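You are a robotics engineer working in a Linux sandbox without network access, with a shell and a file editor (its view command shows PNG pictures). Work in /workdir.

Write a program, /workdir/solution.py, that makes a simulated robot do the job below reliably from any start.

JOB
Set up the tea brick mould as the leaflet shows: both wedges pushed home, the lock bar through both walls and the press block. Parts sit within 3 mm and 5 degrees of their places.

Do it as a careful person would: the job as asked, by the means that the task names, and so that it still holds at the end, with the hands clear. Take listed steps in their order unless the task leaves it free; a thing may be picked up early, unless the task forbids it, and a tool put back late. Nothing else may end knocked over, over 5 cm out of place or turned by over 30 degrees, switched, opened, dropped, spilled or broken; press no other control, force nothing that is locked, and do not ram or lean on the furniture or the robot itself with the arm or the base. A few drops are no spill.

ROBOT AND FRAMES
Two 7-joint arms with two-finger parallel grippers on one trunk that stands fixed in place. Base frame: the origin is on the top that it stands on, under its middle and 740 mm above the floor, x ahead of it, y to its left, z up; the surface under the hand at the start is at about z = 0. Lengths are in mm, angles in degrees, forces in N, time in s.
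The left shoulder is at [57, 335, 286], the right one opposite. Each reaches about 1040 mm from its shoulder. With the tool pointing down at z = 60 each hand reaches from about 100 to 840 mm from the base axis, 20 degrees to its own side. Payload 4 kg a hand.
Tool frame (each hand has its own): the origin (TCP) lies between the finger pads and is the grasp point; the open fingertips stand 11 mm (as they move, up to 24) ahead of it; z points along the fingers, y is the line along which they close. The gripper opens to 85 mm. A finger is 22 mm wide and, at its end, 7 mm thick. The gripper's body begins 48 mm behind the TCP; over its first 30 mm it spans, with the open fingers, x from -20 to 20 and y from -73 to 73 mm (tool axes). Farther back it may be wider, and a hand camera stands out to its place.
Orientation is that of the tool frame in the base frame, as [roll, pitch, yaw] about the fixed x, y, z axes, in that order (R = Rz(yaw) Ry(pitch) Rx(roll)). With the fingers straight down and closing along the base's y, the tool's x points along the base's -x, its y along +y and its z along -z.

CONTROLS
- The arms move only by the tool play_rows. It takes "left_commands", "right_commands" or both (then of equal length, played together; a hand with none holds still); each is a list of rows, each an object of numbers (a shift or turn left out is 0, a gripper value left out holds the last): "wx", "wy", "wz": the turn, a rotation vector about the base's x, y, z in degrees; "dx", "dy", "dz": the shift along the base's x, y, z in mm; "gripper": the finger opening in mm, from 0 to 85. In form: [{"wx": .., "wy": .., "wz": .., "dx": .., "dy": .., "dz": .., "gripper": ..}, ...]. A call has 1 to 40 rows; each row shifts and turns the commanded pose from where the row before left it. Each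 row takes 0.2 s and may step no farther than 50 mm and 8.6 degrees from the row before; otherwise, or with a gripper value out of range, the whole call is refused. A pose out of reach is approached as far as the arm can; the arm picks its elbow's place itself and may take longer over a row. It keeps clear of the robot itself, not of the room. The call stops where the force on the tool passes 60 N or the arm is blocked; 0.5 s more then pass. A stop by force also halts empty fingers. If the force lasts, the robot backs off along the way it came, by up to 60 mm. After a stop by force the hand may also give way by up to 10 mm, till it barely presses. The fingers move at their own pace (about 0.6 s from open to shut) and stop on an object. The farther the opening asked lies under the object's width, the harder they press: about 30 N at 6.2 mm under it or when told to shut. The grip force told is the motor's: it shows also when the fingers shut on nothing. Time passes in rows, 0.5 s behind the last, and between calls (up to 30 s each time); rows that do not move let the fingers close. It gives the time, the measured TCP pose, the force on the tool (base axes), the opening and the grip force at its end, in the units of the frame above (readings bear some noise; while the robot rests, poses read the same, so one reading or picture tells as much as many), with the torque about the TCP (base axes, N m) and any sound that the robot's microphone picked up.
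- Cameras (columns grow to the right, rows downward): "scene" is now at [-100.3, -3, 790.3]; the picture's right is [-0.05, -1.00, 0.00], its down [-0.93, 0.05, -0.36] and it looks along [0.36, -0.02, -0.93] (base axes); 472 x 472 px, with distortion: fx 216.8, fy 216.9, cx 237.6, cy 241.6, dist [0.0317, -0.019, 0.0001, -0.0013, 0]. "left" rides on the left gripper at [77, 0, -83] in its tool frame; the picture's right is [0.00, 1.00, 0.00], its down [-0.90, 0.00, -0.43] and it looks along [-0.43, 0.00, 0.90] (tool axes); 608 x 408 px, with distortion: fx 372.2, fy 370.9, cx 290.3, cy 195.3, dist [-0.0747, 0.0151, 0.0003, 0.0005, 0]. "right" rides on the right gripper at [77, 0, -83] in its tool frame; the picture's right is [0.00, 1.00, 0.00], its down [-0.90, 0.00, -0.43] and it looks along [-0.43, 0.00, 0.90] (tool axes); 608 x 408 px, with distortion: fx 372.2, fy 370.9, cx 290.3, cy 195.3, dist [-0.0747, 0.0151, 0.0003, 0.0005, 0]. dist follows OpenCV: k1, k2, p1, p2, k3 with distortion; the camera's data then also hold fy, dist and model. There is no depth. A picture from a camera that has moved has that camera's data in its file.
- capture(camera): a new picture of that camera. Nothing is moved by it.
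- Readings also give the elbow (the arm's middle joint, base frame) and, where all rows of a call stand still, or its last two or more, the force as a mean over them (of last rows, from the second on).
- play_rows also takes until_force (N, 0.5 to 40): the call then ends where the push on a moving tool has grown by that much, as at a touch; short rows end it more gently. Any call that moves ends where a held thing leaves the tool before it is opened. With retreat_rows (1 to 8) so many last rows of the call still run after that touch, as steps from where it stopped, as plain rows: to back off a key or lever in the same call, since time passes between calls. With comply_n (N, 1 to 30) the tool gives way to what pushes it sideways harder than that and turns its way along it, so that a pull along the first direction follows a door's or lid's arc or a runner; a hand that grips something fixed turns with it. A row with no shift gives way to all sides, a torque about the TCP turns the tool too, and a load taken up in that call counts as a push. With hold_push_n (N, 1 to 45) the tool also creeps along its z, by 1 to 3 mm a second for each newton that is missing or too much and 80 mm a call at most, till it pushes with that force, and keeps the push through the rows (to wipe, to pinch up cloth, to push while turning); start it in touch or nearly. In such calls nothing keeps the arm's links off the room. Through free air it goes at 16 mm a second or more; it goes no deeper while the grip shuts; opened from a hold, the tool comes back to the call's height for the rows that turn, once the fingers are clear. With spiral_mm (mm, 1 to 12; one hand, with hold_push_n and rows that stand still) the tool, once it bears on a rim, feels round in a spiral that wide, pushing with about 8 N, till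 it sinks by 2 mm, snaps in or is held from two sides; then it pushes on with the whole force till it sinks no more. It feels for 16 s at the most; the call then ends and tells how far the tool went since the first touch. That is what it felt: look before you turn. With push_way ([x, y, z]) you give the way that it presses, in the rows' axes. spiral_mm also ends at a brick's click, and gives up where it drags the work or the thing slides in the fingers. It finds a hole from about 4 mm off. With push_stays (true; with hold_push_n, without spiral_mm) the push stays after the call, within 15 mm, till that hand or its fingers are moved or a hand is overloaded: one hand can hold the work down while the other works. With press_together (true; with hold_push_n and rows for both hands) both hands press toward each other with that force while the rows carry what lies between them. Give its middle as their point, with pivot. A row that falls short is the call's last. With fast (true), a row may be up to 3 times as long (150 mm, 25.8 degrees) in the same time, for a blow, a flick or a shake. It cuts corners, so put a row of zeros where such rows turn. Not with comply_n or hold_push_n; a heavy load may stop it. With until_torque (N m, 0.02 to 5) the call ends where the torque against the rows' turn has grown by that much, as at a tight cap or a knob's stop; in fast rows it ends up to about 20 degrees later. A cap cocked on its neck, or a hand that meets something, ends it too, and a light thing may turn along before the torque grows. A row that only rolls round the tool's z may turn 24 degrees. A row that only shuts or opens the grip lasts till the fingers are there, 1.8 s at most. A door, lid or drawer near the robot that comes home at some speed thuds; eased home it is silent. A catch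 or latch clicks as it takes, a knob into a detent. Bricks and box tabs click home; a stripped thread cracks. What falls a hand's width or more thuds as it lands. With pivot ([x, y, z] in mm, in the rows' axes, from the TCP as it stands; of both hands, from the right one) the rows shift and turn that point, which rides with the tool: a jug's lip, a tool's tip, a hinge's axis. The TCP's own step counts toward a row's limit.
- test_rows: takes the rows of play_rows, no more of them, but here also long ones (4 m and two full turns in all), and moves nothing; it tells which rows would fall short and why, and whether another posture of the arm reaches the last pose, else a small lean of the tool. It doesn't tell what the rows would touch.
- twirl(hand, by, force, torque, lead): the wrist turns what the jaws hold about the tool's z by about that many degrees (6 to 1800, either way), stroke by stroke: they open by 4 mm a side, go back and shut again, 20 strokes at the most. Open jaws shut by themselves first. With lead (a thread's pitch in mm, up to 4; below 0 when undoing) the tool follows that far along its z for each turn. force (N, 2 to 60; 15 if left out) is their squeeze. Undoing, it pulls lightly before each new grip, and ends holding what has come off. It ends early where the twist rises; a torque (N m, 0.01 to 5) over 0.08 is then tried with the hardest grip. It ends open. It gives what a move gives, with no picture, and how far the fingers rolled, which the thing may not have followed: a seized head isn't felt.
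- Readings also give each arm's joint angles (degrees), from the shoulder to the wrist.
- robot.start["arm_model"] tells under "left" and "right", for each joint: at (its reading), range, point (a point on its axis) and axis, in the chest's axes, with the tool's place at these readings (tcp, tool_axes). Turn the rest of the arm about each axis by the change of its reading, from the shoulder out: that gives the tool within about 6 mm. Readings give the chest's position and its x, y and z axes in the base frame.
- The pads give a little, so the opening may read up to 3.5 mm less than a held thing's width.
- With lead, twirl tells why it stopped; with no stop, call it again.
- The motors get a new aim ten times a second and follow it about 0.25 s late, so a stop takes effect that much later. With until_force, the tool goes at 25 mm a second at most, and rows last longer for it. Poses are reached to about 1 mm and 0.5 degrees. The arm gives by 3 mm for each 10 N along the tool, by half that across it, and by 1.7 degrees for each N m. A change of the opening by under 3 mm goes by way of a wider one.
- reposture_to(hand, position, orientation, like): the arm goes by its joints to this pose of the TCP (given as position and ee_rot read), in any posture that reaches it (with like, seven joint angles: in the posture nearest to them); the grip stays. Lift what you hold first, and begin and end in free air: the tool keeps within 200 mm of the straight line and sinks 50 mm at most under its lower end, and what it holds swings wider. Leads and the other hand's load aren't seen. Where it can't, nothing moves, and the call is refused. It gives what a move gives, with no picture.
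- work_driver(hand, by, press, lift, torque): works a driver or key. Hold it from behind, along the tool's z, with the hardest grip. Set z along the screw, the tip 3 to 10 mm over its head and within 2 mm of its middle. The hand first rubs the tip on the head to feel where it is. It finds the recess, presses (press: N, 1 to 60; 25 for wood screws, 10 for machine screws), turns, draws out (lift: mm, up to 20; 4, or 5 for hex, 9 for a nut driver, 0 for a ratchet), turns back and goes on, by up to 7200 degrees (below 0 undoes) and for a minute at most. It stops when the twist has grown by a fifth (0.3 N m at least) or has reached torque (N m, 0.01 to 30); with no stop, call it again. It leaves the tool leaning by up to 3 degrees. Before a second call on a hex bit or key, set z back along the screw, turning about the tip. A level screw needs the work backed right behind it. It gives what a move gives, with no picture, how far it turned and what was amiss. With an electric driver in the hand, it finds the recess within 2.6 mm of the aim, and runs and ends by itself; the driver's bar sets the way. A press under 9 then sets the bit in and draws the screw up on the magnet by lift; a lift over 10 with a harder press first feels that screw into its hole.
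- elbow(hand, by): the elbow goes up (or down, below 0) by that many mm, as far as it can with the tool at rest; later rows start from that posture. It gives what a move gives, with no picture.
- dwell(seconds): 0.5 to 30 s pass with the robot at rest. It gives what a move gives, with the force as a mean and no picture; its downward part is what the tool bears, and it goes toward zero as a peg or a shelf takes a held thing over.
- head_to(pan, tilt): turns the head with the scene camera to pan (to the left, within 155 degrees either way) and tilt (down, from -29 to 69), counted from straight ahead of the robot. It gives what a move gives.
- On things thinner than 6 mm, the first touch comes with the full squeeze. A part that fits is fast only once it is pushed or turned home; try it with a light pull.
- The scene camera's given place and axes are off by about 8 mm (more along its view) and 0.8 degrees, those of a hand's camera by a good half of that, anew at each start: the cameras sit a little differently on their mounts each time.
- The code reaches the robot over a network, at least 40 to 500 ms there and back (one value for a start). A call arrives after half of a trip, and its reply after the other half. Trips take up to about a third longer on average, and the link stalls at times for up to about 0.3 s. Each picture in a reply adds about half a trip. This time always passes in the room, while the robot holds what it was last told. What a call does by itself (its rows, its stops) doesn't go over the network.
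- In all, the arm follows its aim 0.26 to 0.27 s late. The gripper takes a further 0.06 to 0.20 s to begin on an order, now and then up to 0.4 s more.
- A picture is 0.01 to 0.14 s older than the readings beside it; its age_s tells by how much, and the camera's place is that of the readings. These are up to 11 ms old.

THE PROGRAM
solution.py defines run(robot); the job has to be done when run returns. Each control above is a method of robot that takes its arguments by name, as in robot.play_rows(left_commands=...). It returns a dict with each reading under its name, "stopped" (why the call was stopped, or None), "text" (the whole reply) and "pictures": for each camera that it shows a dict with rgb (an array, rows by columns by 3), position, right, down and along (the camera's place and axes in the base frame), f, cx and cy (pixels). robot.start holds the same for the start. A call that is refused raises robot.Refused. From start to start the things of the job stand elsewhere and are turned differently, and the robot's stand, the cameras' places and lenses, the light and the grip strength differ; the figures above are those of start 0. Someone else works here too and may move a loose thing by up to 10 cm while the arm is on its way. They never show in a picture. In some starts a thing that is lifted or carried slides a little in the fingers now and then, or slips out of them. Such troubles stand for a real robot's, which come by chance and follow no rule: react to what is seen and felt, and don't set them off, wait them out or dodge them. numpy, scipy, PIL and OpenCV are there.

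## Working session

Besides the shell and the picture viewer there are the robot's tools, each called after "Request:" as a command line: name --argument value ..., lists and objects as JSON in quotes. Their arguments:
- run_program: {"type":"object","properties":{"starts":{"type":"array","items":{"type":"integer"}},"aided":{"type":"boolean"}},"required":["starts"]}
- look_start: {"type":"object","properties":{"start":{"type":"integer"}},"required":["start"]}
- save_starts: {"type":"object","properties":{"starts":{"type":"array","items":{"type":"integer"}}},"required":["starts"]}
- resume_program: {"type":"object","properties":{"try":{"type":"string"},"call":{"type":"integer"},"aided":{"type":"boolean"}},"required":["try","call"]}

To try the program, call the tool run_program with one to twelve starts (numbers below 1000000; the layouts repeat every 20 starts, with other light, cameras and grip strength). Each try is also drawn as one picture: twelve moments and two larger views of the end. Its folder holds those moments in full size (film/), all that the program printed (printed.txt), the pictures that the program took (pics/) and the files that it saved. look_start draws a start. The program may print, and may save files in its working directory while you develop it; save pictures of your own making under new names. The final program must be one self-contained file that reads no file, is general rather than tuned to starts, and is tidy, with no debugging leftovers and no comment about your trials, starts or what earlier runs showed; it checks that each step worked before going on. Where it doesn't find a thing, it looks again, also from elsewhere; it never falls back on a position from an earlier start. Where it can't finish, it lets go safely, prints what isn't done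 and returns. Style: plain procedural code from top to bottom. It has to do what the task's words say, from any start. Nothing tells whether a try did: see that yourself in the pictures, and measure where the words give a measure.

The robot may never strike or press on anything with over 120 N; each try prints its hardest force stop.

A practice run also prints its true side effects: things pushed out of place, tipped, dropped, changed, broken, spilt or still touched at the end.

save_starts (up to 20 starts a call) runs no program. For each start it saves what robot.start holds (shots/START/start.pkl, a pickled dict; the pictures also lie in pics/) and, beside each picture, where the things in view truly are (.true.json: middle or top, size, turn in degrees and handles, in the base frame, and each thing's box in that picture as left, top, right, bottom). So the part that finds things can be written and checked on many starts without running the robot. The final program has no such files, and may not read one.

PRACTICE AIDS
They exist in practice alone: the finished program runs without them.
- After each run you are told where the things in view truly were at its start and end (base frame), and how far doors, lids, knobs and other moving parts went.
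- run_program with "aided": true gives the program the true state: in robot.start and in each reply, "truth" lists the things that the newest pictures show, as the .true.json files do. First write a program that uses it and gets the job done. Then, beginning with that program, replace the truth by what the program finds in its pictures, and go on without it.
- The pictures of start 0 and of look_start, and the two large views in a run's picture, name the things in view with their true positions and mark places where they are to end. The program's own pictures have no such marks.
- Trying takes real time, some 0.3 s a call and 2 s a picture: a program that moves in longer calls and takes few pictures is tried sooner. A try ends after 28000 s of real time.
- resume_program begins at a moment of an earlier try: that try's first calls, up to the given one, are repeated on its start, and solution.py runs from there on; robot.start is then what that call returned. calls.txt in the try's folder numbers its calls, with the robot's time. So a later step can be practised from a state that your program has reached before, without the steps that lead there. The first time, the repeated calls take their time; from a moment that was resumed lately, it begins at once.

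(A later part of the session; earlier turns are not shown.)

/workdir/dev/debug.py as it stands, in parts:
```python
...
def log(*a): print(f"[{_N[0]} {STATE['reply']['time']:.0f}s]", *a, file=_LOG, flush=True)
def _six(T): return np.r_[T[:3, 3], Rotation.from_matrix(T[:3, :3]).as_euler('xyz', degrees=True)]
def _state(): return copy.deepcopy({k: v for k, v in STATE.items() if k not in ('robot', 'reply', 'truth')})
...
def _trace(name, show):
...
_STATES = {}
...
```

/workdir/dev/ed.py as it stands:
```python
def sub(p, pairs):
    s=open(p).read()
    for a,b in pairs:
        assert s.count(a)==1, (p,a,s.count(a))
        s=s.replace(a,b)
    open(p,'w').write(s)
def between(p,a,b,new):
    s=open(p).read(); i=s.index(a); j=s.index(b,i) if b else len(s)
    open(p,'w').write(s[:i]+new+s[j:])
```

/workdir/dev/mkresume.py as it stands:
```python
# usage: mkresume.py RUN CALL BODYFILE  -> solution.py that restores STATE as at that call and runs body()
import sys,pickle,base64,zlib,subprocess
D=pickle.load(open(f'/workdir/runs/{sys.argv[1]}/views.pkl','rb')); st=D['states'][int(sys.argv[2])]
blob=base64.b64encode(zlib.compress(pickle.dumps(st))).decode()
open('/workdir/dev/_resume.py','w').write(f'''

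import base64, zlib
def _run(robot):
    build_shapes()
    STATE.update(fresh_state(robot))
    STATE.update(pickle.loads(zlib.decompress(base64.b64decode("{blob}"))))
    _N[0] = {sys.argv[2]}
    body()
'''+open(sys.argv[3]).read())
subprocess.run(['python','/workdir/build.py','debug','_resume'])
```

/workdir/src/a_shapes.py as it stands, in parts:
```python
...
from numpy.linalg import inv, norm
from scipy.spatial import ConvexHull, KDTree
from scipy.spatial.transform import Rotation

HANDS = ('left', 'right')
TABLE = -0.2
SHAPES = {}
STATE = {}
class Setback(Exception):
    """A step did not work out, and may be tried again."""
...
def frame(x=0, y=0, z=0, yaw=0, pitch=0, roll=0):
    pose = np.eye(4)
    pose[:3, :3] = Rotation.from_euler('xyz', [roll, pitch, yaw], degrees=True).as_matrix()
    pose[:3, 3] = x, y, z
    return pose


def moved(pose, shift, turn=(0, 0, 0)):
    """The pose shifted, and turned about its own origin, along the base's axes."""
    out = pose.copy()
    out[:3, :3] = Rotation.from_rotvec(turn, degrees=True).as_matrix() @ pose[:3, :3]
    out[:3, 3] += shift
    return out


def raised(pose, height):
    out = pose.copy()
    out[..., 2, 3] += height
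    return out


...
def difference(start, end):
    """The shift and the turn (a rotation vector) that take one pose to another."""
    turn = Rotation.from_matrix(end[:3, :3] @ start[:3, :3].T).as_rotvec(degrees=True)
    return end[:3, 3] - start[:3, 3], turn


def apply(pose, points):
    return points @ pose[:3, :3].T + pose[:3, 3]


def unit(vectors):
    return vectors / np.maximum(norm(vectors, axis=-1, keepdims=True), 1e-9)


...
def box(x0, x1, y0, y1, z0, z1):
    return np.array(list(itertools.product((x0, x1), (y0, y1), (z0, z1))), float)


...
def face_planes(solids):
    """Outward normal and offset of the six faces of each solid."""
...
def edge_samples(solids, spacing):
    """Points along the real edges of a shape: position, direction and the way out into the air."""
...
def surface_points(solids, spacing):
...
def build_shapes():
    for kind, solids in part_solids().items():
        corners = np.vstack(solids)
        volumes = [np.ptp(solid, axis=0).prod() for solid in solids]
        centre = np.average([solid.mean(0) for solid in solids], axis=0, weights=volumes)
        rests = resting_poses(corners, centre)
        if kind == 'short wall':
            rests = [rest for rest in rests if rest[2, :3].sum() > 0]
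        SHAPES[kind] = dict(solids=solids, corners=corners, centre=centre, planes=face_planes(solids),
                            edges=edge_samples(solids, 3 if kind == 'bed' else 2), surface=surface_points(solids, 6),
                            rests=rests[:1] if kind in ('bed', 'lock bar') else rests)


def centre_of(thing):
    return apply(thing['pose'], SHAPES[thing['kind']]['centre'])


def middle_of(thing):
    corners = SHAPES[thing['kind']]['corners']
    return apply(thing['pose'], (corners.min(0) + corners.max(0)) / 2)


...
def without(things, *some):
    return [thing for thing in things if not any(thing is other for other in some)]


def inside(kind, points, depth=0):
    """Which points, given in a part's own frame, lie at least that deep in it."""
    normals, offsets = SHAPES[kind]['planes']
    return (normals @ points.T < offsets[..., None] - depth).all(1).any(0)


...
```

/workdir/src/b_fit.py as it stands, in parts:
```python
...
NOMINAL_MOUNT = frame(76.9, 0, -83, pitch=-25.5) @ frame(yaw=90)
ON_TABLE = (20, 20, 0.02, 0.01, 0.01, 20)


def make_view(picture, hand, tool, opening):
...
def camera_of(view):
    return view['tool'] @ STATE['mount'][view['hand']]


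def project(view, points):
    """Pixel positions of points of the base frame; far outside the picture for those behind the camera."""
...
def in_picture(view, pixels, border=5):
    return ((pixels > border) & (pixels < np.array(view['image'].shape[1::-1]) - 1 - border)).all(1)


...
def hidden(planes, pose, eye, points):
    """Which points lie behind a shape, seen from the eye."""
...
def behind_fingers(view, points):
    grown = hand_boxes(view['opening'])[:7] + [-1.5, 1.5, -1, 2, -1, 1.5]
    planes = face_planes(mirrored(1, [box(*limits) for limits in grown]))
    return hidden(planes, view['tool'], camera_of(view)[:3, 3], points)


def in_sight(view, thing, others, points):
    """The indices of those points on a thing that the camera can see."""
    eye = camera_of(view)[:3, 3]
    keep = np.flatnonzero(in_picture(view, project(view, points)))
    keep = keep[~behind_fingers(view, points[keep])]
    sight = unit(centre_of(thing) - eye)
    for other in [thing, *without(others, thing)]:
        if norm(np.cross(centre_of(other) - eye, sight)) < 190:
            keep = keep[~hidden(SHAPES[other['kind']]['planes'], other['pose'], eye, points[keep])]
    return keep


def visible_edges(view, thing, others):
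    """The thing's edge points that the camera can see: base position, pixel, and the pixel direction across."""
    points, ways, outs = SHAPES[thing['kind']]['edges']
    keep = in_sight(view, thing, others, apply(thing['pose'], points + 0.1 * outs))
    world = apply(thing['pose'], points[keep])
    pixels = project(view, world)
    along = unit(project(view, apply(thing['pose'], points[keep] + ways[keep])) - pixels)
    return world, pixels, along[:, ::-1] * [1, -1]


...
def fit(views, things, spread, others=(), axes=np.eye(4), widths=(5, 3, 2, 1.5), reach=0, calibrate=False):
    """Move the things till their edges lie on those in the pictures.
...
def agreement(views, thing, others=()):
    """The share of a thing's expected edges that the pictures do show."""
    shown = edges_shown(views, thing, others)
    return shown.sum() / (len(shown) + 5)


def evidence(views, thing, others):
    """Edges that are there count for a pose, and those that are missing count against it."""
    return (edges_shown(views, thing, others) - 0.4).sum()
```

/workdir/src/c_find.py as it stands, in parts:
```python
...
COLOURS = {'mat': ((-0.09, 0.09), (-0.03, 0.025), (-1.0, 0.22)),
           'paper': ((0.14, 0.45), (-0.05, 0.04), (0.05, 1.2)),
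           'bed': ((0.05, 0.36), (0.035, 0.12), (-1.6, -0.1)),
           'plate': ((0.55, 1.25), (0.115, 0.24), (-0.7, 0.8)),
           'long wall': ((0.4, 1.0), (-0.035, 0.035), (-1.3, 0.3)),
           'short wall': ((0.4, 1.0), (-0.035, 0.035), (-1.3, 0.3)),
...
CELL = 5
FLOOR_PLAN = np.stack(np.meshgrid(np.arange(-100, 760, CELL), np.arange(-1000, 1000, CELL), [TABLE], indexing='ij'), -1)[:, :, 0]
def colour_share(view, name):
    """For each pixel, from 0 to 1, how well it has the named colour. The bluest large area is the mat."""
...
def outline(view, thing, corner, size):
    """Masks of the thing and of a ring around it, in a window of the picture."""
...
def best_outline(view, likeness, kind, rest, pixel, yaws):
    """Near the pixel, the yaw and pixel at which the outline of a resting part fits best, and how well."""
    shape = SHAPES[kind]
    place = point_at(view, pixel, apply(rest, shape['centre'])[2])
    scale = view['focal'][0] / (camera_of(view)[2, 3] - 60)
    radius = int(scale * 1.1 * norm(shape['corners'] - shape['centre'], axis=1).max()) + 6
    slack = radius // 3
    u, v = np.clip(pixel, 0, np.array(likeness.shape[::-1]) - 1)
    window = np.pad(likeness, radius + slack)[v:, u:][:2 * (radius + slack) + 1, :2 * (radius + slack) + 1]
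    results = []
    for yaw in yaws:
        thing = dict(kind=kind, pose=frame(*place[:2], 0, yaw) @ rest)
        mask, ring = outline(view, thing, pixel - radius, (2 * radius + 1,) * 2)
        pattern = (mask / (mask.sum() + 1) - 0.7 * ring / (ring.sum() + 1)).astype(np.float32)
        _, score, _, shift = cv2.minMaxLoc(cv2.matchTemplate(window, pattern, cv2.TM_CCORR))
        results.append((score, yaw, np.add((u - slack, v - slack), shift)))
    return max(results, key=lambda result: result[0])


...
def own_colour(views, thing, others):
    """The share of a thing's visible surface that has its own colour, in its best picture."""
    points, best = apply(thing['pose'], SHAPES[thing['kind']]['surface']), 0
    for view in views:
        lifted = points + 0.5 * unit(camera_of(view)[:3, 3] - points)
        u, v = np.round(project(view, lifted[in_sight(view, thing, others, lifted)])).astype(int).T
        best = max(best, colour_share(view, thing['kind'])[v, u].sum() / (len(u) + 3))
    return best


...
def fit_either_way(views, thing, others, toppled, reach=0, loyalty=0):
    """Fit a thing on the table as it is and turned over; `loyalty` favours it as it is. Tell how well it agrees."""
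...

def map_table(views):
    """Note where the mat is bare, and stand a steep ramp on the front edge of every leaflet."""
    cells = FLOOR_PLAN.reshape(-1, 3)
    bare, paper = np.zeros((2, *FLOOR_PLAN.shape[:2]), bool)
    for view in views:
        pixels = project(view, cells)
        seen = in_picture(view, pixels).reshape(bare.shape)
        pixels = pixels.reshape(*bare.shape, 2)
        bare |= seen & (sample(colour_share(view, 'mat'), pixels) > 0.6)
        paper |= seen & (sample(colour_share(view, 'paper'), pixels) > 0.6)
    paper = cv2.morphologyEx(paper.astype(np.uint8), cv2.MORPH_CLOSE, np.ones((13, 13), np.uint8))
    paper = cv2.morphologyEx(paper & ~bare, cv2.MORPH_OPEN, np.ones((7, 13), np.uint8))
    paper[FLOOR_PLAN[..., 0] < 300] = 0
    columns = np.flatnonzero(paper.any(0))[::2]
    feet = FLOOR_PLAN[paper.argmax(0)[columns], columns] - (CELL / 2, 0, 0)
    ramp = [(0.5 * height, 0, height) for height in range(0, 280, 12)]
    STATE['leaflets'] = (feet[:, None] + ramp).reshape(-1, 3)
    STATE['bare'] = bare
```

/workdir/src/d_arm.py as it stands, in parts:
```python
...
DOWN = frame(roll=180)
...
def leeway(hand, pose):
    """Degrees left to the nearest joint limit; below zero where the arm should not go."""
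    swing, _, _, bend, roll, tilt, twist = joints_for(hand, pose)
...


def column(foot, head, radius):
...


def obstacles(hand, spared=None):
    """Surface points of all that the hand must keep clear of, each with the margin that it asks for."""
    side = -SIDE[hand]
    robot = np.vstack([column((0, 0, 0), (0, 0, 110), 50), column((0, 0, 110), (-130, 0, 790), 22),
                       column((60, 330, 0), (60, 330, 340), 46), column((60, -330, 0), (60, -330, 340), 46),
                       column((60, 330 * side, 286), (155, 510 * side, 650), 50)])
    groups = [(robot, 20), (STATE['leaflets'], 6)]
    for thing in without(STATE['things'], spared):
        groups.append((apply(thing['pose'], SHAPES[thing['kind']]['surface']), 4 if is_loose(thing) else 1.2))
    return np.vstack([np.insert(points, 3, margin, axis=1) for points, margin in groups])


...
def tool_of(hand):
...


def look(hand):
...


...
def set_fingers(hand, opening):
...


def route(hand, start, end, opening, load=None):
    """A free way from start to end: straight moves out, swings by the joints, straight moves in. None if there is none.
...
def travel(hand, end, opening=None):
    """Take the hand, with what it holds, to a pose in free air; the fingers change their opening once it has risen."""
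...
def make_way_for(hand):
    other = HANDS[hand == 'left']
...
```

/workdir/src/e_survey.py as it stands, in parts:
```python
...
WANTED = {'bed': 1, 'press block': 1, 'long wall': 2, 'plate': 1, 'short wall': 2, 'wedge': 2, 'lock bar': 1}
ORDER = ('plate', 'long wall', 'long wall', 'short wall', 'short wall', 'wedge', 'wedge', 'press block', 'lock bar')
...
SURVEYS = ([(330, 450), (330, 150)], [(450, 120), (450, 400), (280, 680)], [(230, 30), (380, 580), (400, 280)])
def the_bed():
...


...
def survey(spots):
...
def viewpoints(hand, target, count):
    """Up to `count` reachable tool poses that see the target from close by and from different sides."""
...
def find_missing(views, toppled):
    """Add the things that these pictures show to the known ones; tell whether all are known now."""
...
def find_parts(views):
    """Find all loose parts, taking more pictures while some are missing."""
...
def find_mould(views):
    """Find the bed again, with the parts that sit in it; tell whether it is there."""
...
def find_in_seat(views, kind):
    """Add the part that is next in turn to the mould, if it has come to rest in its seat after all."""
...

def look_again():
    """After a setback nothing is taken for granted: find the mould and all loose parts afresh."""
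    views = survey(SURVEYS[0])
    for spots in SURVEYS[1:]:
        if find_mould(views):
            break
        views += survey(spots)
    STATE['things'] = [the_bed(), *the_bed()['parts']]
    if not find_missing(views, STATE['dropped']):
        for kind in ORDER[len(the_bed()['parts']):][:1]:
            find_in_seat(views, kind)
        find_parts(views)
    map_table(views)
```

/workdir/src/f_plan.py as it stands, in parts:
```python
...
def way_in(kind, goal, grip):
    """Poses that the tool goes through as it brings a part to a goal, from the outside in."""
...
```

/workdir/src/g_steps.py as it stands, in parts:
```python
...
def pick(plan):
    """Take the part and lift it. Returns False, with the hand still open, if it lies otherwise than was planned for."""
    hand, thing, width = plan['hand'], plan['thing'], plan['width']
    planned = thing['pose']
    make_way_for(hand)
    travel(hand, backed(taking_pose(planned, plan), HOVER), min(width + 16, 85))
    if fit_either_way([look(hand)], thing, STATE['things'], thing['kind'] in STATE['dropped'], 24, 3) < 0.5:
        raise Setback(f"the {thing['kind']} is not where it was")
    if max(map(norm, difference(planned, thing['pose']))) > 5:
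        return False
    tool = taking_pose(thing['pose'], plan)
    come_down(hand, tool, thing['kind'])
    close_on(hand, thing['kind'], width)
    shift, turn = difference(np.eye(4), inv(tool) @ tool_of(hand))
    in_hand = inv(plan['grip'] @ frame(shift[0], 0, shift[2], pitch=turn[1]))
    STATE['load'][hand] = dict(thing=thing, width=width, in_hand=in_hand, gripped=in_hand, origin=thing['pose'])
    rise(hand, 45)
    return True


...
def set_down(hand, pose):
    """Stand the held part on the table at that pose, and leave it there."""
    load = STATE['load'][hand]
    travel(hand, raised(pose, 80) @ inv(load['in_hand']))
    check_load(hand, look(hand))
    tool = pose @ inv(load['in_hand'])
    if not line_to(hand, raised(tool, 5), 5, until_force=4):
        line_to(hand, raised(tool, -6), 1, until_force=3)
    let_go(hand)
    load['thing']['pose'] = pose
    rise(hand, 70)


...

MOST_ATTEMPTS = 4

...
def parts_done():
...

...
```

```bash
cd /workdir && cp -r src dev/src_v3 && cp solution.py dev/sol_021.py && python - <<'E'
exec(open('/workdir/dev/ed.py').read())
sub('/workdir/src/a_shapes.py',[
("from scipy.spatial import ConvexHull, KDTree\n","from scipy import ndimage\nfrom scipy.spatial import ConvexHull, KDTree\n"),
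("""        SHAPES[kind] = dict(solids=solids, corners=corners, centre=centre, planes=face_planes(solids),
                            edges=edge_samples(solids, 3 if kind == 'bed' else 2), surface=surface_points(solids, 6),
                            rests=rests[:1] if kind in ('bed', 'lock bar') else rests)""",
"""        SHAPES[kind] = dict(corners=corners, centre=centre, radius=norm(corners - centre, axis=1).max(),
                            planes=face_planes(solids), surface=surface_points(solids, 6),
                            edges=edge_samples(solids, 3 if kind == 'bed' else 2),
                            rests=rests[:1] if kind in ('bed', 'lock bar') else rests)"""),
])
between('/workdir/src/b_fit.py','def in_sight(','def visible_edges','''def in_sight(view, things, points):
    """The indices of those points that neither the fingers nor the things hide from the camera."""
    eye = camera_of(view)[:3, 3]
    sights = unit(points - eye)
    seen = in_picture(view, project(view, points))
    seen[seen] = ~behind_fingers(view, points[seen])
    for thing in things:
        shape, way = SHAPES[thing['kind']], centre_of(thing) - eye
        near = seen & (way @ way - (sights @ way) ** 2 < shape['radius'] ** 2)
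        if near.any():
            seen[near] = ~hidden(shape['planes'], thing['pose'], eye, points[near])
    return np.flatnonzero(seen)


''')
sub('/workdir/src/b_fit.py',[("keep = in_sight(view, thing, others, apply(","keep = in_sight(view, [thing, *without(others, thing)], apply(")])
sub('/workdir/src/c_find.py',[
("in_sight(view, thing, others, lifted)","in_sight(view, [thing, *without(others, thing)], lifted)"),
("radius = int(scale * 1.1 * norm(shape['corners'] - shape['centre'], axis=1).max()) + 6","radius = int(scale * 1.1 * shape['radius']) + 6"),
("def map_table(views):",'''def lattice(low, high, spacing):
    return np.stack(np.meshgrid(*map(np.arange, low, high, [spacing] * 3), indexing='ij'), -1)


def colour_votes(views, kind, known, cells):
    """For each cell of space, from -1 to 1, how well the pictures show an unknown part of that kind there."""
    points = cells.reshape(-1, 3)
    votes = np.zeros(len(points))
    for view in views:
        colour = colour_share(view, kind)
        worth = np.ones_like(colour)
        for thing in known:
            if COLOURS[thing['kind']] == COLOURS[kind]:
                worth[outline(view, thing, (0, 0), colour.shape)[0] > 0] = 0.2
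        seen = in_sight(view, known, points)
        u, v = np.round(project(view, points[seen])).astype(int).T
        votes[seen] += (colour * (worth + 1) - 1)[v, u] / len(views)
    for thing in known:
        near = np.flatnonzero(norm(points - centre_of(thing), axis=1) < SHAPES[thing['kind']]['radius'])
        votes[near[inside(thing['kind'], apply(inv(thing['pose']), points[near]), 1)]] = -1
    return votes.reshape(cells.shape[:3])


def likely_poses(kind, cells, votes):
    """Poses in which a part fills cells with many votes, the best first: random ones that climb, while the worst drop out."""
    random, shape = np.random.default_rng(0), SHAPES[kind]
    points = random.permutation(shape['surface'])[:150] - shape['centre']
    chances = np.maximum(votes.ravel(), 1e-4) ** 2
    places = random.choice(cells.reshape(-1, 3), 6000, p=chances / chances.sum())
    turns, merits = Rotation.random(len(places), random).as_matrix(), np.full(len(places), -2.0)
    for stride in np.geomspace(20, 1, 100):
        new_places = places + random.normal(0, stride / 3, places.shape)
        new_turns = Rotation.from_rotvec(random.normal(0, stride, places.shape), degrees=True).as_matrix() @ turns
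        filled = (new_places[:, None] + points @ new_turns.swapaxes(1, 2) - cells[0, 0, 0]) / (cells[1, 1, 1] - cells[0, 0, 0])
        new_merits = ndimage.map_coordinates(votes, filled.T, order=1, cval=-1).mean(0)
        better = new_merits > merits
        places[better], turns[better], merits[better] = new_places[better], new_turns[better], new_merits[better]
        keep = np.argsort(-merits)[:int(0.96 * len(merits))]
        places, turns, merits = places[keep], turns[keep], merits[keep]
    poses = np.tile(np.eye(4), (len(places), 1, 1))
    poses[:, :3, :3], poses[:, :3, 3] = turns, places - turns @ shape['centre']
    return poses


def find_anyhow(views, kind, known, spot):
    """The part of that kind near a spot, however it lies and whatever it rests on; None if there is none."""
    reach = SHAPES[kind]['radius'] + 40
    cells = lattice(np.maximum(spot - reach, (-np.inf, -np.inf, TABLE - 2)), spot + reach, 2.5)
    tried, results = [], []
    for pose in likely_poses(kind, cells, colour_votes(views, kind, known, cells)):
        if len(tried) < 30 and all(max(map(norm, difference(pose, other))) > 8 for other in tried):
            tried.append(pose)
            thing = dict(kind=kind, pose=pose, adrift=True)
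            fit(views, [thing], ADRIFT, known, widths=(8, 5, 3, 2, 1.5))
            results.append((evidence(views, thing, known) * min(1, own_colour(views, thing, known) / 0.5), thing))
    merit, thing = max(results, key=lambda result: result[0])
    score = agreement(views, thing, known)
    return dict(thing, score=score) if merit > 10 and score > 0.55 else None


def map_table(views):'''),
])
sub('/workdir/src/b_fit.py',[("ON_TABLE = (20, 20, 0.02, 0.01, 0.01, 20)\n","ON_TABLE = (20, 20, 0.02, 0.01, 0.01, 20)\nADRIFT = (10, 10, 10, 15, 15, 15)\n")])
sub('/workdir/src/d_arm.py',[("column((60, 330 * side, 286), (155, 510 * side, 650), 50)])","column((60, 330 * side, 230), (60, 330 * side, 340), 66),\n                       column((60, 330 * side, 286), (155, 510 * side, 650), 50)])")])
between('/workdir/src/e_survey.py','def look_again():',None,'''def find_fallen(views, kind):
    """Add a part that lies on or against other things: find its colour over the mat, then look there from several sides."""
    cells = lattice((0, -600, 3), (660, 600, 130), 6)
    mat = ndimage.binary_closing(STATE['bare'], np.ones((45, 45)))
    votes = ndimage.gaussian_filter(np.maximum(colour_votes(views, kind, STATE['things'], cells), 0) ** 2, 1.5)
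    votes[~mat[tuple(((cells - FLOOR_PLAN[0, 0]) // CELL).astype(int).T[:2])].T] = 0
    for _ in range(3):
        spot = cells.reshape(-1, 3)[votes.argmax()]
        votes[norm(cells - spot, axis=3) < 70] = 0
        close = []
        for hand in HANDS:
            make_way_for(hand)
            for pose in viewpoints(hand, spot, 3):
                travel(hand, pose, 85)
                close.append(look(hand))
        thing = close and find_anyhow(close, kind, STATE['things'], spot)
        if thing:
            STATE['things'].append(thing)
            return


def look_again():
    """After a setback nothing is taken for granted: find the mould and all loose parts afresh."""
    views = survey(SURVEYS[0])
    for spots in SURVEYS[1:]:
        if find_mould(views):
            break
        views += survey(spots)
    STATE['things'] = [the_bed(), *the_bed()['parts']]
    if not find_missing(views, STATE['dropped']):
        for kind in ORDER[len(the_bed()['parts']):][:1]:
            find_in_seat(views, kind)
        find_parts(views)
    map_table(views)
    for kind, count in WANTED.items():
        for _ in range(count - sum(thing['kind'] == kind for thing in STATE['things'])):
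            find_fallen(views, kind)


''')
sub('/workdir/src/g_steps.py',[
("""    if fit_either_way([look(hand)], thing, STATE['things'], thing['kind'] in STATE['dropped'], 24, 3) < 0.5:
""","""    views = [look(hand)]
    if thing.get('adrift'):
        fit(views, [thing], (1, 1, 1, 1, 1, 1), STATE['things'], widths=(3, 2, 1.5))
    else:
        fit_either_way(views, thing, STATE['things'], thing['kind'] in STATE['dropped'], 24, 3)
    if agreement(views, thing, STATE['things']) < 0.5:
"""),
("    load['thing']['pose'] = pose\n","    load['thing'].update(pose=pose, adrift=False)\n"),
("MOST_ATTEMPTS = 4","MOST_ATTEMPTS = 4"),
])
E
tail -5 src/e_survey.py; head -3 src/f_plan.py; grep -n "solids'\]" src/*.py dev/debug.py dev/data.py
cat > dev/stress.py <<'E'


# deliberate drops over and beside the mould (development only)
import os
_rng = np.random.default_rng(int.from_bytes(os.urandom(4), 'big'))
_carry, _dropped = carry, []
def carry(plan):
    kind, hand = plan['thing']['kind'], plan['hand']
    step = parts_done()
    if 'seat' in plan['goal'] and step not in _dropped:
        _dropped.append(step)
        if _rng.random() < _CHANCE:
            end = way_in(kind, plan['goal'], plan['grip'])[0]
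            back = unit((tool_of(hand) - end)[:3, 3] * (1, 1, 0))
            pose = moved(end, back * _rng.uniform(0, 90) + (*_rng.normal(0, 12, 2), _rng.uniform(10, 35)), (0, 0, _rng.normal(0, 10)))
            if route(hand, tool_of(hand), pose, plan['width'], STATE['load'][hand]) and leeway(hand, pose) > 0:
                travel(hand, pose)
                log('######## DROP', kind, _six(inv(the_bed()['pose']) @ plan['thing']['pose']))
                del STATE['load'][hand]; STATE['dropped'].add(kind)
                set_fingers(hand, plan['width'] + 7)
                raise Setback('deliberate drop')
    return _carry(plan)
_CHANCE = 0.7
_trace('find_anyhow', lambda r, v, k, known, spot: f"{k} spot {spot} " + (f"{_six(r['pose'])} {r['score']:.2f}" if r else 'None') + ' truth ' + str([(t['centre'], t['yaw'], t['tilt']) for t in STATE['truth'] or [] if NAMES_.get(t['name']) == k]) + (f" middle {middle_of(r)}" if r else ''))
NAMES_ = {'iron mould bed': 'bed', 'brass pattern plate': 'plate', 'long mould wall': 'long wall', 'short mould wall': 'short wall', 'dark wedge': 'wedge', 'press block': 'press block', 'steel lock bar': 'lock bar'}
_ff = find_fallen
def find_fallen(views, kind):
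    _STATES['fallen', _N[0]] = dict(_state(), kind=kind, n_views=len(views))
    return _ff(views, kind)
E
python build.py debug stress
```

```text
    for kind, count in WANTED.items():
        for _ in range(count - sum(thing['kind'] == kind for thing in STATE['things'])):
            find_fallen(views, kind)


# ---------------------------------------------------------------- choosing a grip

# Ways to hold each kind of part: the axis along which the fingers close, its width there, and spots for the fingertips.
1676 lines
```

```bash
cd /workdir && export OMP_NUM_THREADS=1 OPENBLAS_NUM_THREADS=1 && cat > /tmp/q.py <<'E'
exec(open('/workdir/dev/data.py').read())
cv2.setNumThreads(1)
D=pickle.load(open('/workdir/runs/021_start33/views.pkl','rb'))
n0=min(D['states']); STATE.update(D['states'][n0])
V=[make_view(v['pic'],v['hand'],v['tool'],v['opening']) for v in D['views'] if v['n']<=n0]
print(len(V))
things=STATE['things']
for t in things[1:]:
    known=without(things,t); kind=t['kind']
    t0=time.time()
    cells = lattice((0, -600, 3), (660, 600, 130), 6)
    mat = ndimage.binary_closing(STATE['bare'], np.ones((45, 45)))
    votes = ndimage.gaussian_filter(np.maximum(colour_votes(V[:4], kind, known, cells), 0) ** 2, 1.5)
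    votes[~mat[tuple(((cells - FLOOR_PLAN[0, 0]) // CELL).astype(int).T[:2])].T] = 0
    spot = cells.reshape(-1, 3)[votes.argmax()]
    t1=time.time()
    r=find_anyhow(V[4:],kind,known,spot)
    print(kind,centre_of(t),spot,round(votes.max(),2),f'{t1-t0:.1f} {time.time()-t1:.1f}',r and (round(r['score'],2),np.concatenate(difference(t['pose'],r['pose']))),flush=True)
cv2.imwrite('/tmp/a.png',(mat*100+STATE['bare']*100).astype(np.uint8)[::-1,::-1])
E
(python /tmp/q.py > /tmp/q.txt 2>&1 &  python dev/t4.py 0 1 2 3 4 5 6 7 8 9 10 11 12 13 14 15 16 17 18 19 2>&1; wait; cat /tmp/q.txt)
```

```text
0 32  pl:r0t0h120/3 lo:r-1t0h159/3 lo:r-1t0h159/3 sh:l-1t0h136/4 sh:r1t10h139/3R-5 we:r-0t0h139/4 we:l1t20h122/5>r-0t0h139/4 pr:l-0t0h158/3 lo:r2t0h133/3
1 13  pl:r0t0h120/3 lo:l-1t0h159/3 lo:l-1t0h159/3 sh:l-1t0h136/5 sh:r1t10h136/5 we:l-0t0h139/4 we:r-0t0h139/4 pr:l-0t10h158/4 lo:l2t0h133/4
2 23  pl:r0t0h120/3 lo:r-1t0h159/3 lo:l-1t0h159/3 sh:l-1t0h136/4 sh:r4t25h143/3 we:l-0t0h139/5 we:l11t10h139/3 pr:l-1t0h158/4 lo:l2t0h133/3
3 15  pl:l6t30h120/3 lo:r1t25h157/3 lo:l5t30h180/4 sh:l3t20h141/4 sh:l4t20h141/5 we:l2t10h143/3 we:l12t25h141/4 pr:r1t20h157/4 lo:l3t10h136/3
4 29  pl:r0t0h120/3 lo:l-1t0h159/3 lo:l-1t0h159/4 sh:r-1t0h136/4 sh:l0t10h120/3>l-1t0h136/4 we:l-0t0h139/4 we:l-0t0h139/4 pr:l-1t0h158/5 lo:r2t0h133/5
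5 11  pl:r0t0h120/3 lo:r-1t0h159/3 lo:l-1t0h159/5 sh:l-1t0h136/4 sh:l-1t0h136/4 we:l-0t0h139/4 we:l-0t0h139/4 pr:r1t10h158/4 lo:l2t0h133/3
6 18  pl:r0t0h120/3 lo:l-1t0h159/3 lo:l-1t0h159/4 sh:r-1t0h136/4 sh:r1t10h136/3 we:r-0t0h139/4 we:l3t25 NOROUTE>l-0t0h139/4 pr:l-1t0h158/3 lo:l2t0h133/4
7 11  pl:r0t0h120/4 lo:l-1t0h159/3 lo:r-1t0h159/3 sh:l-1t0h136/4 sh:r-1t0h136/4 we:l-0t0h139/4 we:r-0t0h139/4 pr:r4t30h156/5 lo:r2t0h150/3
8 16  pl:r0t0h120/3 lo:l-1t0h159/3 lo:l-1t0h159/4 sh:l-1t0h136/4 sh:r-1t0h136/4 we:l-0t0h139/4 we:l1t20h122/4>l-0t0h139/4 pr:l-1t0h158/4 lo:l2t0h133/3
9 11  pl:r0t0h120/3 lo:l-1t0h159/3 lo:l-1t0h159/4 sh:r-1t0h136/4 sh:r-1t0h136/4 we:l-0t0h139/3 we:l1t0h139/3 pr:l-1t0h158/4 lo:l2t0h133/4
10 7  pl:r1t10h120/4 lo:r-1t0h159/3 lo:l1t10h159/4 sh:r-1t0h136/4 sh:l2t10h139/4 we:l-0t0h139/4 we:r-0t0h139/3 pr:l1t0h158/3 lo:l2t0h133/4
11 8  pl:r0t0h120/3 lo:l-1t0h159/3 lo:l-1t0h159/3 sh:l-1t0h136/4 sh:r-1t0h136/5 we:l-0t0h139/4 we:l2t10h143/3 pr:l-1t0h158/3 lo:l2t0h133/4
12 11  pl:r0t0h120/3 lo:l-1t0h159/3 lo:l-1t0h159/3 sh:r-1t0h136/4 sh:r1t10h139/4 we:l-0t0h139/4 we:l3t10h143/3 pr:l-1t0h158/4 lo:l2t0h133/3
13 10  pl:r0t0h120/3 lo:l-1t0h159/3 lo:l-1t0h159/4 sh:l-1t0h136/4 sh:l-1t0h136/4 we:l-0t0h139/4 we:r-0t0h139/4 pr:l-1t0h158/3 lo:l2t0h133/4
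14 10  pl:l0t0h120/3 lo:r-1t0h159/3 lo:l-1t0h159/4 sh:l-1t0h136/4 sh:l-1t0h136/5 we:r-0t0h139/4 we:r1t0h139/4 pr:l1t20h157/5 lo:r2t0h133/3
15 14  pl:r0t0h120/4 lo:l-1t0h159/3 lo:l-1t0h159/3 sh:r-1t0h136/4 sh:r-1t0h136/3 we:r-0t0h139/4 we:r2t20h142/4 pr:l-1t0h158/3 lo:l2t0h136/3R-10
16 9  pl:r0t0h120/3 lo:r-1t0h159/3 lo:l-1t0h159/4 sh:l-1t0h136/4 sh:l-1t0h136/4 we:l-0t0h139/3 we:r1t10h143/4 pr:l-0t10h158/5 lo:l2t0h133/3
17 20  pl:r0t0h120/3 lo:l-1t0h159/3 lo:l-1t0h159/4 sh:l-1t0h136/4 sh:l4t10h139/4 we:r-0t0h139/4 we:l1t20h120/4>l0t0h139/4 pr:l-1t0h158/3 lo:l2t0h133/3
18 9  pl:r0t0h120/3 lo:l-1t0h159/3 lo:l-1t0h159/3 sh:l-1t0h136/5 sh:r1t10h139/3 we:l-0t0h139/4 we:l2t10h143/4 pr:l4t40h155/4 lo:r2t0h133/3
19 12  pl:r1t10h120/4 lo:l-1t0h159/3 lo:l-1t0h159/3 sh:l-0t0h136/4 sh:l1t10h136/4 we:r-0t0h139/6 we:r2t0h139/3 pr:l-1t0h158/3 lo:l2t0h133/3
12
press block [ 244.06 -296.37   23.52] [ 246 -282    3] 0.55 3.6 5.2 (np.float64(0.86), array([  14.13,   21.62,   72.48,  -43.58, -148.49,  -63.03]))
long wall [ 389.97 -192.05   35.08] [ 390 -204    9] 0.42 2.7 7.8 (np.float64(0.87), array([-0.05, -0.08,  0.19, -0.05,  0.03, -0.09]))
long wall [371.12 259.5   35.08] [372 228   3] 0.4 2.5 4.4 (np.float64(0.78), array([  3.79, -74.26,  88.68, -13.97, 136.03,  15.9 ]))
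plate [160.91  42.53   5.49] [162  24   3] 0.53 2.4 4.7 None
short wall [ 152.25 -103.56   17.7 ] [168 -96   3] 0.22 2.6 4.0 (np.float64(0.89), array([ -0.1 ,  -0.13,  35.69, 171.4 ,  54.78,  -0.21]))
short wall [435.17 145.36  17.7 ] [432 144  15] 0.35 2.7 3.9 (np.float64(0.81), array([ 0.07,  0.26,  0.16,  0.47, -0.06,  0.02]))
wedge [313.42 222.97  18.7 ] [312 222  21] 0.39 3.8 3.6 None
wedge [ 335.38 -197.96   18.7 ] [ 336 -198   21] 0.39 2.6 3.5 None
lock bar [436.21  11.18   4.75] [  78 -312    3] 0.51 2.5 4.4 None
```

```bash
cd /workdir && export OMP_NUM_THREADS=1 OPENBLAS_NUM_THREADS=1 && cat > /tmp/q.py <<'E'
exec(open('/workdir/dev/data.py').read())
cv2.setNumThreads(1)
D=pickle.load(open('/workdir/runs/021_start33/views.pkl','rb'))
n0=min(D['states']); STATE.update(D['states'][n0])
V=[make_view(v['pic'],v['hand'],v['tool'],v['opening']) for v in D['views'] if v['n']<=n0][4:]
things=STATE['things']
for t in things[1:]:
    known=without(things,t); kind=t['kind']; spot=centre_of(t)
    reach = SHAPES[kind]['radius'] + 40
    cells = lattice(np.maximum(spot - reach, (-np.inf, -np.inf, TABLE - 2)), spot + reach, 2.5)
    votes=colour_votes(V, kind, known, cells)
    P=likely_poses(kind, cells, votes)
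    def m(pose): return ndimage.map_coordinates(votes,((apply(pose,SHAPES[kind]['surface'])-cells[0,0,0])/2.5).T,order=1,cval=-1).mean()
    print(kind,sum(in_picture(v,project(v,spot[None]))[0] for v in V),len(P),f"true {m(t['pose']):.2f} ev {evidence(V,t,known):.0f} best {m(P[0]):.2f} last {m(P[-1]):.2f}",[round(KDTree(apply(t['pose'],SHAPES[kind]['surface'])).query(apply(p,SHAPES[kind]['surface']))[0].mean(),1) for p in P[::12]],flush=True)
E
python /tmp/q.py | sed 's/np.float64//g'
```

```text
press block 0 90 true 0.01 ev 36 best 0.01 last 0.01 [(17.9), (20.9), (15.6), (17.5), (18.5), (19.1), (20.1), (19.8)]
long wall 3 90 true 0.23 ev 520 best 0.21 last 0.21 [(6.1), (3.1), (5.5), (5.1), (4.5), (16.6), (17.8), (18.7)]
long wall 0 90 true -0.00 ev 6 best -0.00 last -0.00 [(42.6), (24.1), (32.2), (37.2), (31.9), (31.3), (29.0), (28.2)]
plate 6 90 true 0.34 ev 565 best 0.52 last 0.49 [(17.7), (17.3), (15.8), (16.1), (18.6), (18.3), (20.5), (18.9)]
short wall 4 90 true 0.26 ev 286 best 0.28 last 0.27 [(2.7), (2.7), (3.3), (3.5), (2.8), (2.1), (2.7), (2.7)]
short wall 3 90 true 0.25 ev 192 best 0.27 last 0.25 [(3.0), (3.0), (3.3), (3.5), (2.8), (2.6), (3.0), (3.2)]
wedge 0 90 true -0.00 ev 3 best 0.00 last 0.00 [(16.0), (30.1), (10.8), (8.3), (26.4), (24.9), (12.2), (39.6)]
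wedge 6 90 true 0.31 ev 231 best 0.45 last 0.44 [(4.6), (4.6), (5.5), (5.1), (5.8), (4.9), (5.4), (4.8)]
lock bar 6 90 true 0.08 ev 411 best 0.55 last 0.53 [(36.6), (38.4), (42.5), (36.4), (40.3), (38.6), (37.0), (37.5)]
```

```bash
cd /workdir && export OMP_NUM_THREADS=1 OPENBLAS_NUM_THREADS=1 && python - <<'E'
exec(open('/workdir/dev/ed.py').read())
between('/workdir/src/c_find.py','def colour_votes(','def map_table(','''def colour_votes(view, kind, known, cells):
    """For each cell of space, from -1 to 1, how well the picture shows an unknown part of that kind there."""
    colour = colour_share(view, kind)
    fresh = np.ones(colour.shape, bool)
    for thing in known:
        if COLOURS[thing['kind']] == COLOURS[kind]:
            fresh &= outline(view, thing, (0, 0), colour.shape)[0] == 0
    size = np.sort(np.ptp(SHAPES[kind]['corners'], axis=0)) * view['focal'][0] / (camera_of(view)[2, 3] - 100)
    _, patches, stats, _ = cv2.connectedComponentsWithStats((fresh & (colour > 0.5)).astype(np.uint8))
    fresh &= (patches == 0) | (stats[patches, 4] < 3 * size[1] * size[2])
    points = cells.reshape(-1, 3)
    votes, seen = np.zeros(len(points), np.float32), in_sight(view, known, points)
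    u, v = np.round(project(view, points[seen])).astype(int).T
    votes[seen] = (colour * np.where(fresh, 2, 1.1) - 1)[v, u]
    return votes.reshape(cells.shape[:3])


def skin(kind, random):
    """Random points just under the surface of a part, from its centre, and the outward normals there."""
    shape = SHAPES[kind]
    points = random.uniform(shape['corners'].min(0), shape['corners'].max(0), (3000, 3))
    normals = sum(np.outer(~inside(kind, points + 2 * way), way) for way in [*np.eye(3), *-np.eye(3)])
    keep = np.flatnonzero(inside(kind, points) & normals.any(1))[:150]
    return points[keep] - shape['centre'], normals[keep]


def likely_poses(views, kind, known, spot):
    """Poses near a spot in which a part covers most of its colour, the best first: random ones climb, and the worst drop out."""
    random, shape = np.random.default_rng(0), SHAPES[kind]
    cells = lattice(spot - shape['radius'] - 40, spot + shape['radius'] + 40, 2.5)
    cells = cells[:, :, cells[0, 0, :, 2] > TABLE - 5]
    votes = np.stack([colour_votes(view, kind, known, cells) for view in views], -1)
    votes[cells[..., 2] < TABLE - 1] = -2
    for thing in known:
        near = norm(cells - centre_of(thing), axis=3) < SHAPES[thing['kind']]['radius']
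        near[near] = inside(thing['kind'], apply(inv(thing['pose']), cells[near]), 1)
        votes[near] = -2
    points, normals = skin(kind, random)
    sights = unit(np.array([camera_of(view)[:3, 3] - spot for view in views]))
    chances = np.maximum(votes.mean(3).ravel(), 1e-4) ** 2
    places = random.choice(cells.reshape(-1, 3), 5000, p=chances / chances.sum())
    turns, merits = Rotation.random(len(places), random).as_matrix(), np.full(len(places), -np.inf)
    for stride in np.geomspace(20, 1, 100):
        new_places = places + random.normal(0, stride / 3, places.shape)
        new_turns = Rotation.from_rotvec(random.normal(0, stride, places.shape), degrees=True).as_matrix() @ turns
        filled = (new_places[:, None] + points @ new_turns.swapaxes(1, 2) - cells[0, 0, 0]) / 2.5
        x, y, z = np.clip(filled + 0.5, 0, np.array(cells.shape[:3]) - 1).astype(int).transpose(2, 0, 1)
        new_merits = (votes[x, y, z] * abs(normals @ (sights @ new_turns).swapaxes(1, 2))).sum((1, 2))
        better = new_merits > merits
        places[better], turns[better], merits[better] = new_places[better], new_turns[better], new_merits[better]
        keep = np.argsort(-merits)[:int(0.965 * len(merits))]
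        places, turns, merits = places[keep], turns[keep], merits[keep]
    poses = np.tile(np.eye(4), (len(places), 1, 1))
    poses[:, :3, :3], poses[:, :3, 3] = turns, places - turns @ shape['centre']
    return poses


def find_anyhow(views, kind, known, spot):
    """The part of that kind near a spot, however it lies and whatever it rests on; None if there is none."""
    tried, results = [], []
    for pose in likely_poses(views, kind, known, spot):
        if len(tried) < 30 and all(max(map(norm, difference(pose, other))) > 8 for other in tried):
            tried.append(pose)
            thing = dict(kind=kind, pose=pose, adrift=True)
            fit(views, [thing], ADRIFT, known, widths=(8, 5, 3, 2, 1.5))
            results.append((evidence(views, thing, known) * min(1, own_colour(views, thing, known) / 0.5), thing))
    merit, thing = max(results, key=lambda result: result[0])
    score = agreement(views, thing, known)
    return dict(thing, score=score) if merit > 30 and score > 0.55 else None


''')
sub('/workdir/src/e_survey.py',[("""    votes = ndimage.gaussian_filter(np.maximum(colour_votes(views, kind, STATE['things'], cells), 0) ** 2, 1.5)
""","""    votes = sum(colour_votes(view, kind, STATE['things'], cells) for view in views)
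    votes = ndimage.gaussian_filter(np.maximum(votes, 0) ** 2, 1.5)
""")])
E
cat > /tmp/q.py <<'E'
exec(open('/workdir/dev/data.py').read())
cv2.setNumThreads(1)
D=pickle.load(open(f'/workdir/runs/021_start{sys.argv[1]}/views.pkl','rb'))
n0=min(D['states']); STATE.update(D['states'][n0])
V=[make_view(v['pic'],v['hand'],v['tool'],v['opening']) for v in D['views'] if v['n']<=n0]
things=STATE['things']
def dist(t,p): return round(float(KDTree(apply(t['pose'],SHAPES[t['kind']]['surface'])).query(apply(p,SHAPES[t['kind']]['surface']))[0].mean()),1)
for t in things[1:]:
    known=without(things,t); kind=t['kind']
    t0=time.time()
    cells = lattice((0, -600, 3), (660, 600, 130), 6)
    mat = ndimage.binary_closing(STATE['bare'], np.ones((45, 45)))
    votes = sum(colour_votes(view, kind, known, cells) for view in V[:4])
    votes = ndimage.gaussian_filter(np.maximum(votes, 0) ** 2, 1.5)
    votes[~mat[tuple(((cells - FLOOR_PLAN[0, 0]) // CELL).astype(int).T[:2])].T] = 0
    spot = cells.reshape(-1, 3)[votes.argmax()]
    t1=time.time(); n=sum(in_picture(v,project(v,centre_of(t)[None]))[0] for v in V[4:12])
    if n<3: print(kind,'spot off',round(norm(spot-centre_of(t)))); continue
    r=find_anyhow(V[4:12],kind,known,spot)
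    print(kind,n,'spot off',round(norm(spot-centre_of(t))),f'{t1-t0:.1f} {time.time()-t1:.1f}',r and (round(float(r['score']),2),dist(t,r['pose']),round(norm(difference(t['pose'],r['pose'])[1]))),flush=True)
E
python /tmp/q.py 33 > /tmp/q1.txt 2>&1 & python /tmp/q.py 44; wait; cat /tmp/q1.txt
```

```text
press block spot off 29
long wall spot off 14
long wall spot off 4
plate 5 spot off 19 2.5 7.9 (0.81, 0.1, 0)
short wall 6 spot off 16 2.7 5.6 (0.84, 0.3, 180)
short wall spot off 201
wedge 6 spot off 4 2.6 5.4 (0.69, 1.1, 180)
wedge 6 spot off 3 2.1 5.1 (0.87, 0.6, 2)
lock bar spot off 12
press block spot off 25
long wall 3 spot off 29 4.2 17.1 (0.88, 0.2, 0)
long wall spot off 45
plate 6 spot off 19 3.5 8.2 (0.88, 0.2, 180)
short wall 4 spot off 23 2.8 5.9 (0.89, 0.2, 0)
short wall 3 spot off 4 2.4 4.2 (0.81, 0.2, 0)
wedge spot off 3
wedge 6 spot off 2 2.7 5.6 (0.89, 0.9, 180)
lock bar 6 spot off 408 2.3 5.1 None
```

```bash
cd /workdir && export OMP_NUM_THREADS=1 OPENBLAS_NUM_THREADS=1 && python - <<'E'
exec(open('/workdir/dev/ed.py').read())
between('/workdir/src/c_find.py','def find_anyhow(','def map_table(','''def turned_over(kind):
    """The turns of a part, in its own frame, after which it fills about the same box."""
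    corners = SHAPES[kind]['corners']
    size, middle = np.ptp(corners, axis=0), frame(*(corners.min(0) + corners.max(0)) / 2)
    return [moved(middle, 0, turn.as_rotvec(degrees=True)) @ inv(middle) for turn in Rotation.create_group('O')
            if abs(abs(turn.apply(size)) - size).max() < 3]


def best_of(views, kind, known, poses):
    """Fit a part freely from each of these poses; give the one that the pictures bear out best."""
    things = [dict(kind=kind, pose=pose, adrift=True) for pose in poses]
    for thing in things:
        fit(views, [thing], ADRIFT, known, widths=(8, 5, 3, 2, 1.5))
    return max(things, key=lambda thing: evidence(views, thing, known) * min(1, own_colour(views, thing, known) / 0.5))


def find_anyhow(views, kind, known, spot):
    """The part of that kind near a spot, however it lies and whatever it rests on; None if there is none."""
    poses = []
    for pose in likely_poses(views, kind, known, spot):
        if all(max(map(norm, difference(pose, other))) > 8 for other in poses):
            poses.append(pose)
    thing = best_of(views, kind, known, poses[:25])
    thing = best_of(views, kind, known, [thing['pose'] @ turn for turn in turned_over(kind)])
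    thing['score'] = agreement(views, thing, known) * min(1, own_colour(views, thing, known) / 0.3)
    return thing if thing['score'] > 0.6 and evidence(views, thing, known) > 30 else None


''')
sub('/workdir/src/e_survey.py',[("""    votes = ndimage.gaussian_filter(np.maximum(votes, 0) ** 2, 1.5)
""","""    votes = ndimage.gaussian_filter(np.maximum(votes, 0) ** 2, 1.5) * np.exp(-norm(cells - centre_of(the_bed()), axis=3) / 200)
""")])
E
sed -i 's|votes = ndimage.gaussian_filter(np.maximum(votes, 0) \*\* 2, 1.5)$|votes = ndimage.gaussian_filter(np.maximum(votes, 0) ** 2, 1.5) * np.exp(-norm(cells - centre_of(the_bed()), axis=3) / 200)|' /tmp/q.py
python /tmp/q.py 33 > /tmp/q1.txt 2>&1 & python /tmp/q.py 44; wait; cat /tmp/q1.txt
cat > dev/x_self.py <<'E'
def body():
    make_way_for('left')
    for (yaw, pitch, z) in [(y, p, z) for z in (110, 200, 290) for y, p in ((0, 0), (90, 0), (-90, 0), (-45, 0), (0, 25), (180, 0))]:
        for name, start, way in (('shoulder', (330, -330), (-1, 0)), ('shoulder side', (110, -110), (-0.22, -0.975)), ('trunk', (300, 0), (-1, 0))):
            pose = frame(*start, z, yaw, pitch) @ DOWN
            if leeway('left', pose) < 0 or z < 150 and name != 'shoulder': continue
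            here = tool_of('left')
            try:
                top = raised(pose, 0)
                if route('left', here, top, 56) is None: log('noroute', name, yaw, pitch, z); continue
                travel('left', top, 56)
            except Setback: continue
            r = STATE['robot'].test_rows(left_commands=[dict(dx=way[0] * 6, dy=way[1] * 6)] * 40)
            log('SELF', name, yaw, pitch, z, r['text'][:400].replace('\n', ' '))
E
python - <<'E'
import pickle
print(sorted(pickle.load(open('/workdir/runs/021_start33/views.pkl','rb'))['states']))
E
```

```text
press block spot off 31
long wall spot off 48
long wall spot off 20
plate 5 spot off 19 2.1 7.2 (0.81, 0.1, 0)
short wall 6 spot off 16 2.3 4.6 (0.84, 0.3, 179)
short wall spot off 201
wedge 6 spot off 4 1.8 4.8 (0.82, 0.1, 0)
wedge 6 spot off 3 2.2 5.7 (0.87, 0.6, 2)
lock bar spot off 44
press block spot off 28
long wall 3 spot off 47 2.9 16.3 (0.87, 0.2, 0)
long wall spot off 54
plate 6 spot off 19 2.0 7.1 (0.88, 0.2, 180)
short wall 4 spot off 27 2.1 6.2 (0.88, 0.2, 180)
short wall 3 spot off 12 2.8 4.8 (0.81, 0.2, 180)
wedge spot off 3
wedge 6 spot off 2 2.1 4.8 (0.94, 0.1, 0)
lock bar 6 spot off 13 2.2 9.5 None
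[31, 55, 79, 100, 122, 145, 174, 207, 236]
```

```bash
cd /workdir && export OMP_NUM_THREADS=1 OPENBLAS_NUM_THREADS=1 && cat > /tmp/q2.py <<'E'
exec(open('/workdir/dev/data.py').read())
cv2.setNumThreads(1)
D=pickle.load(open(f'/workdir/runs/021_start33/views.pkl','rb'))
n0=min(D['states']); STATE.update(D['states'][n0])
V=[make_view(v['pic'],v['hand'],v['tool'],v['opening']) for v in D['views'] if v['n']<=n0][4:]
things=STATE['things']; t=things[-1]; known=without(things,t)
print([round(float(own_colour([v],t,known)),2) for v in V])
P=likely_poses(V,'lock bar',known,centre_of(t))
print([(centre_of(dict(t,pose=p)).round(),p[:3,0].round(1)) for p in P[::30]],centre_of(t))
ims=[]
for v in V[:4]:
    c=(colour_share(v,'lock bar')*255).astype(np.uint8)
    ims.append(np.vstack([np.clip(v['image'],0,255).astype(np.uint8)[:,:,::-1],np.dstack([c]*3)]))
cv2.imwrite('/tmp/a.png',cv2.resize(np.hstack(ims),None,fx=0.6,fy=0.6,interpolation=cv2.INTER_AREA))
E
python /tmp/q2.py
```

```text
[0.44, 0.8, 0.57, 0.55, 0.55, 0.78, 0.39, 0.51]
[(array([475., -89.,   6.]), array([ 0., -1., -0.])), (array([475., -70.,  10.]), array([0.1, 1. , 0.1])), (array([474., -68.,  12.]), array([0. , 1. , 0.1])), (array([469., -84.,  17.]), array([-0.1, -1. , -0. ])), (array([468., -72.,  23.]), array([0.1, 1. , 0.1]))] [436.21  11.18   4.75]
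```

View /tmp/a.png

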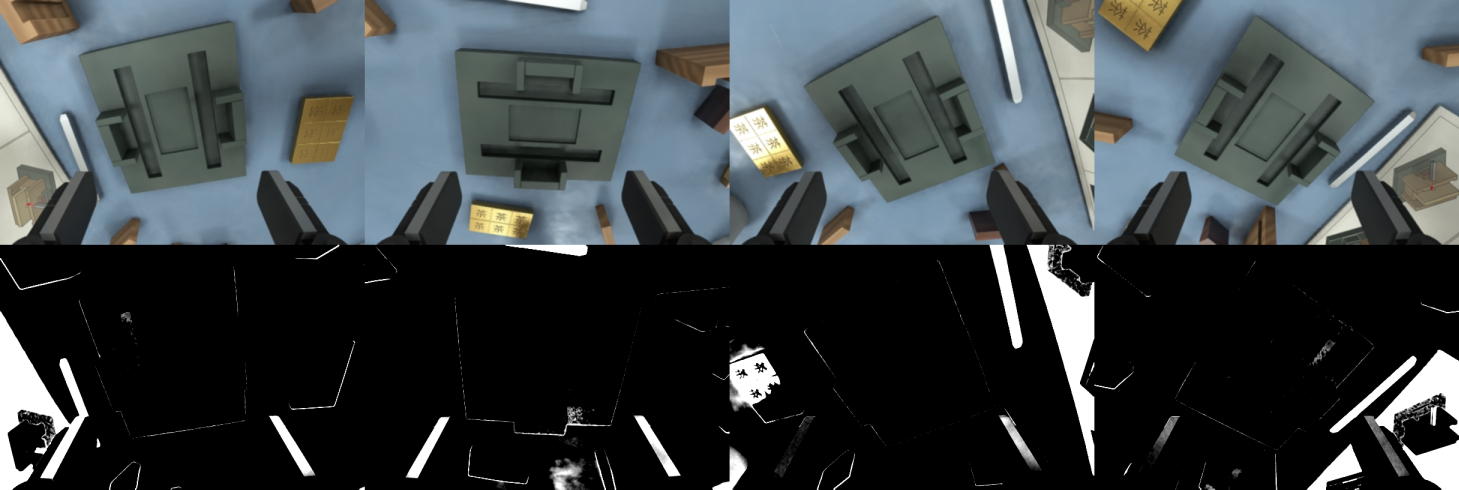

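```bash
cd /workdir && export OMP_NUM_THREADS=1 OPENBLAS_NUM_THREADS=1 && python - <<'E'
exec(open('/workdir/dev/ed.py').read())
sub('/workdir/src/c_find.py',[("""    cells = lattice(spot - shape['radius'] - 40, spot + shape['radius'] + 40, 2.5)
    cells = cells[:, :, cells[0, 0, :, 2] > TABLE - 5]
""","""    reach = 1.3 * shape['radius'] + 30
    cells = lattice((*spot[:2] - reach, TABLE - 3.5), spot + reach, 2.5)
"""),
("    votes[cells[..., 2] < TABLE - 1] = -2\n","    votes[[0, -1]] = votes[:, [0, -1]] = votes[:, :, [0, -1]] = -2\n")])
E
python /tmp/q2.py; python dev/mkresume.py 021_start33 31 dev/x_self.py
```

```text
[0.44, 0.8, 0.57, 0.55, 0.55, 0.78, 0.39, 0.51]
[(array([473., -37.,   8.]), array([ 0., -1., -0.])), (array([474., -30.,   8.]), array([ 0., -1., -0.])), (array([470., -32.,  15.]), array([-0. , -1. ,  0.1])), (array([468., -31.,  18.]), array([-0.1, -1. ,  0.1])), (array([466., -22.,  19.]), array([-0. , -1. ,  0.1]))] [436.21  11.18   4.75]
1700 lines
```

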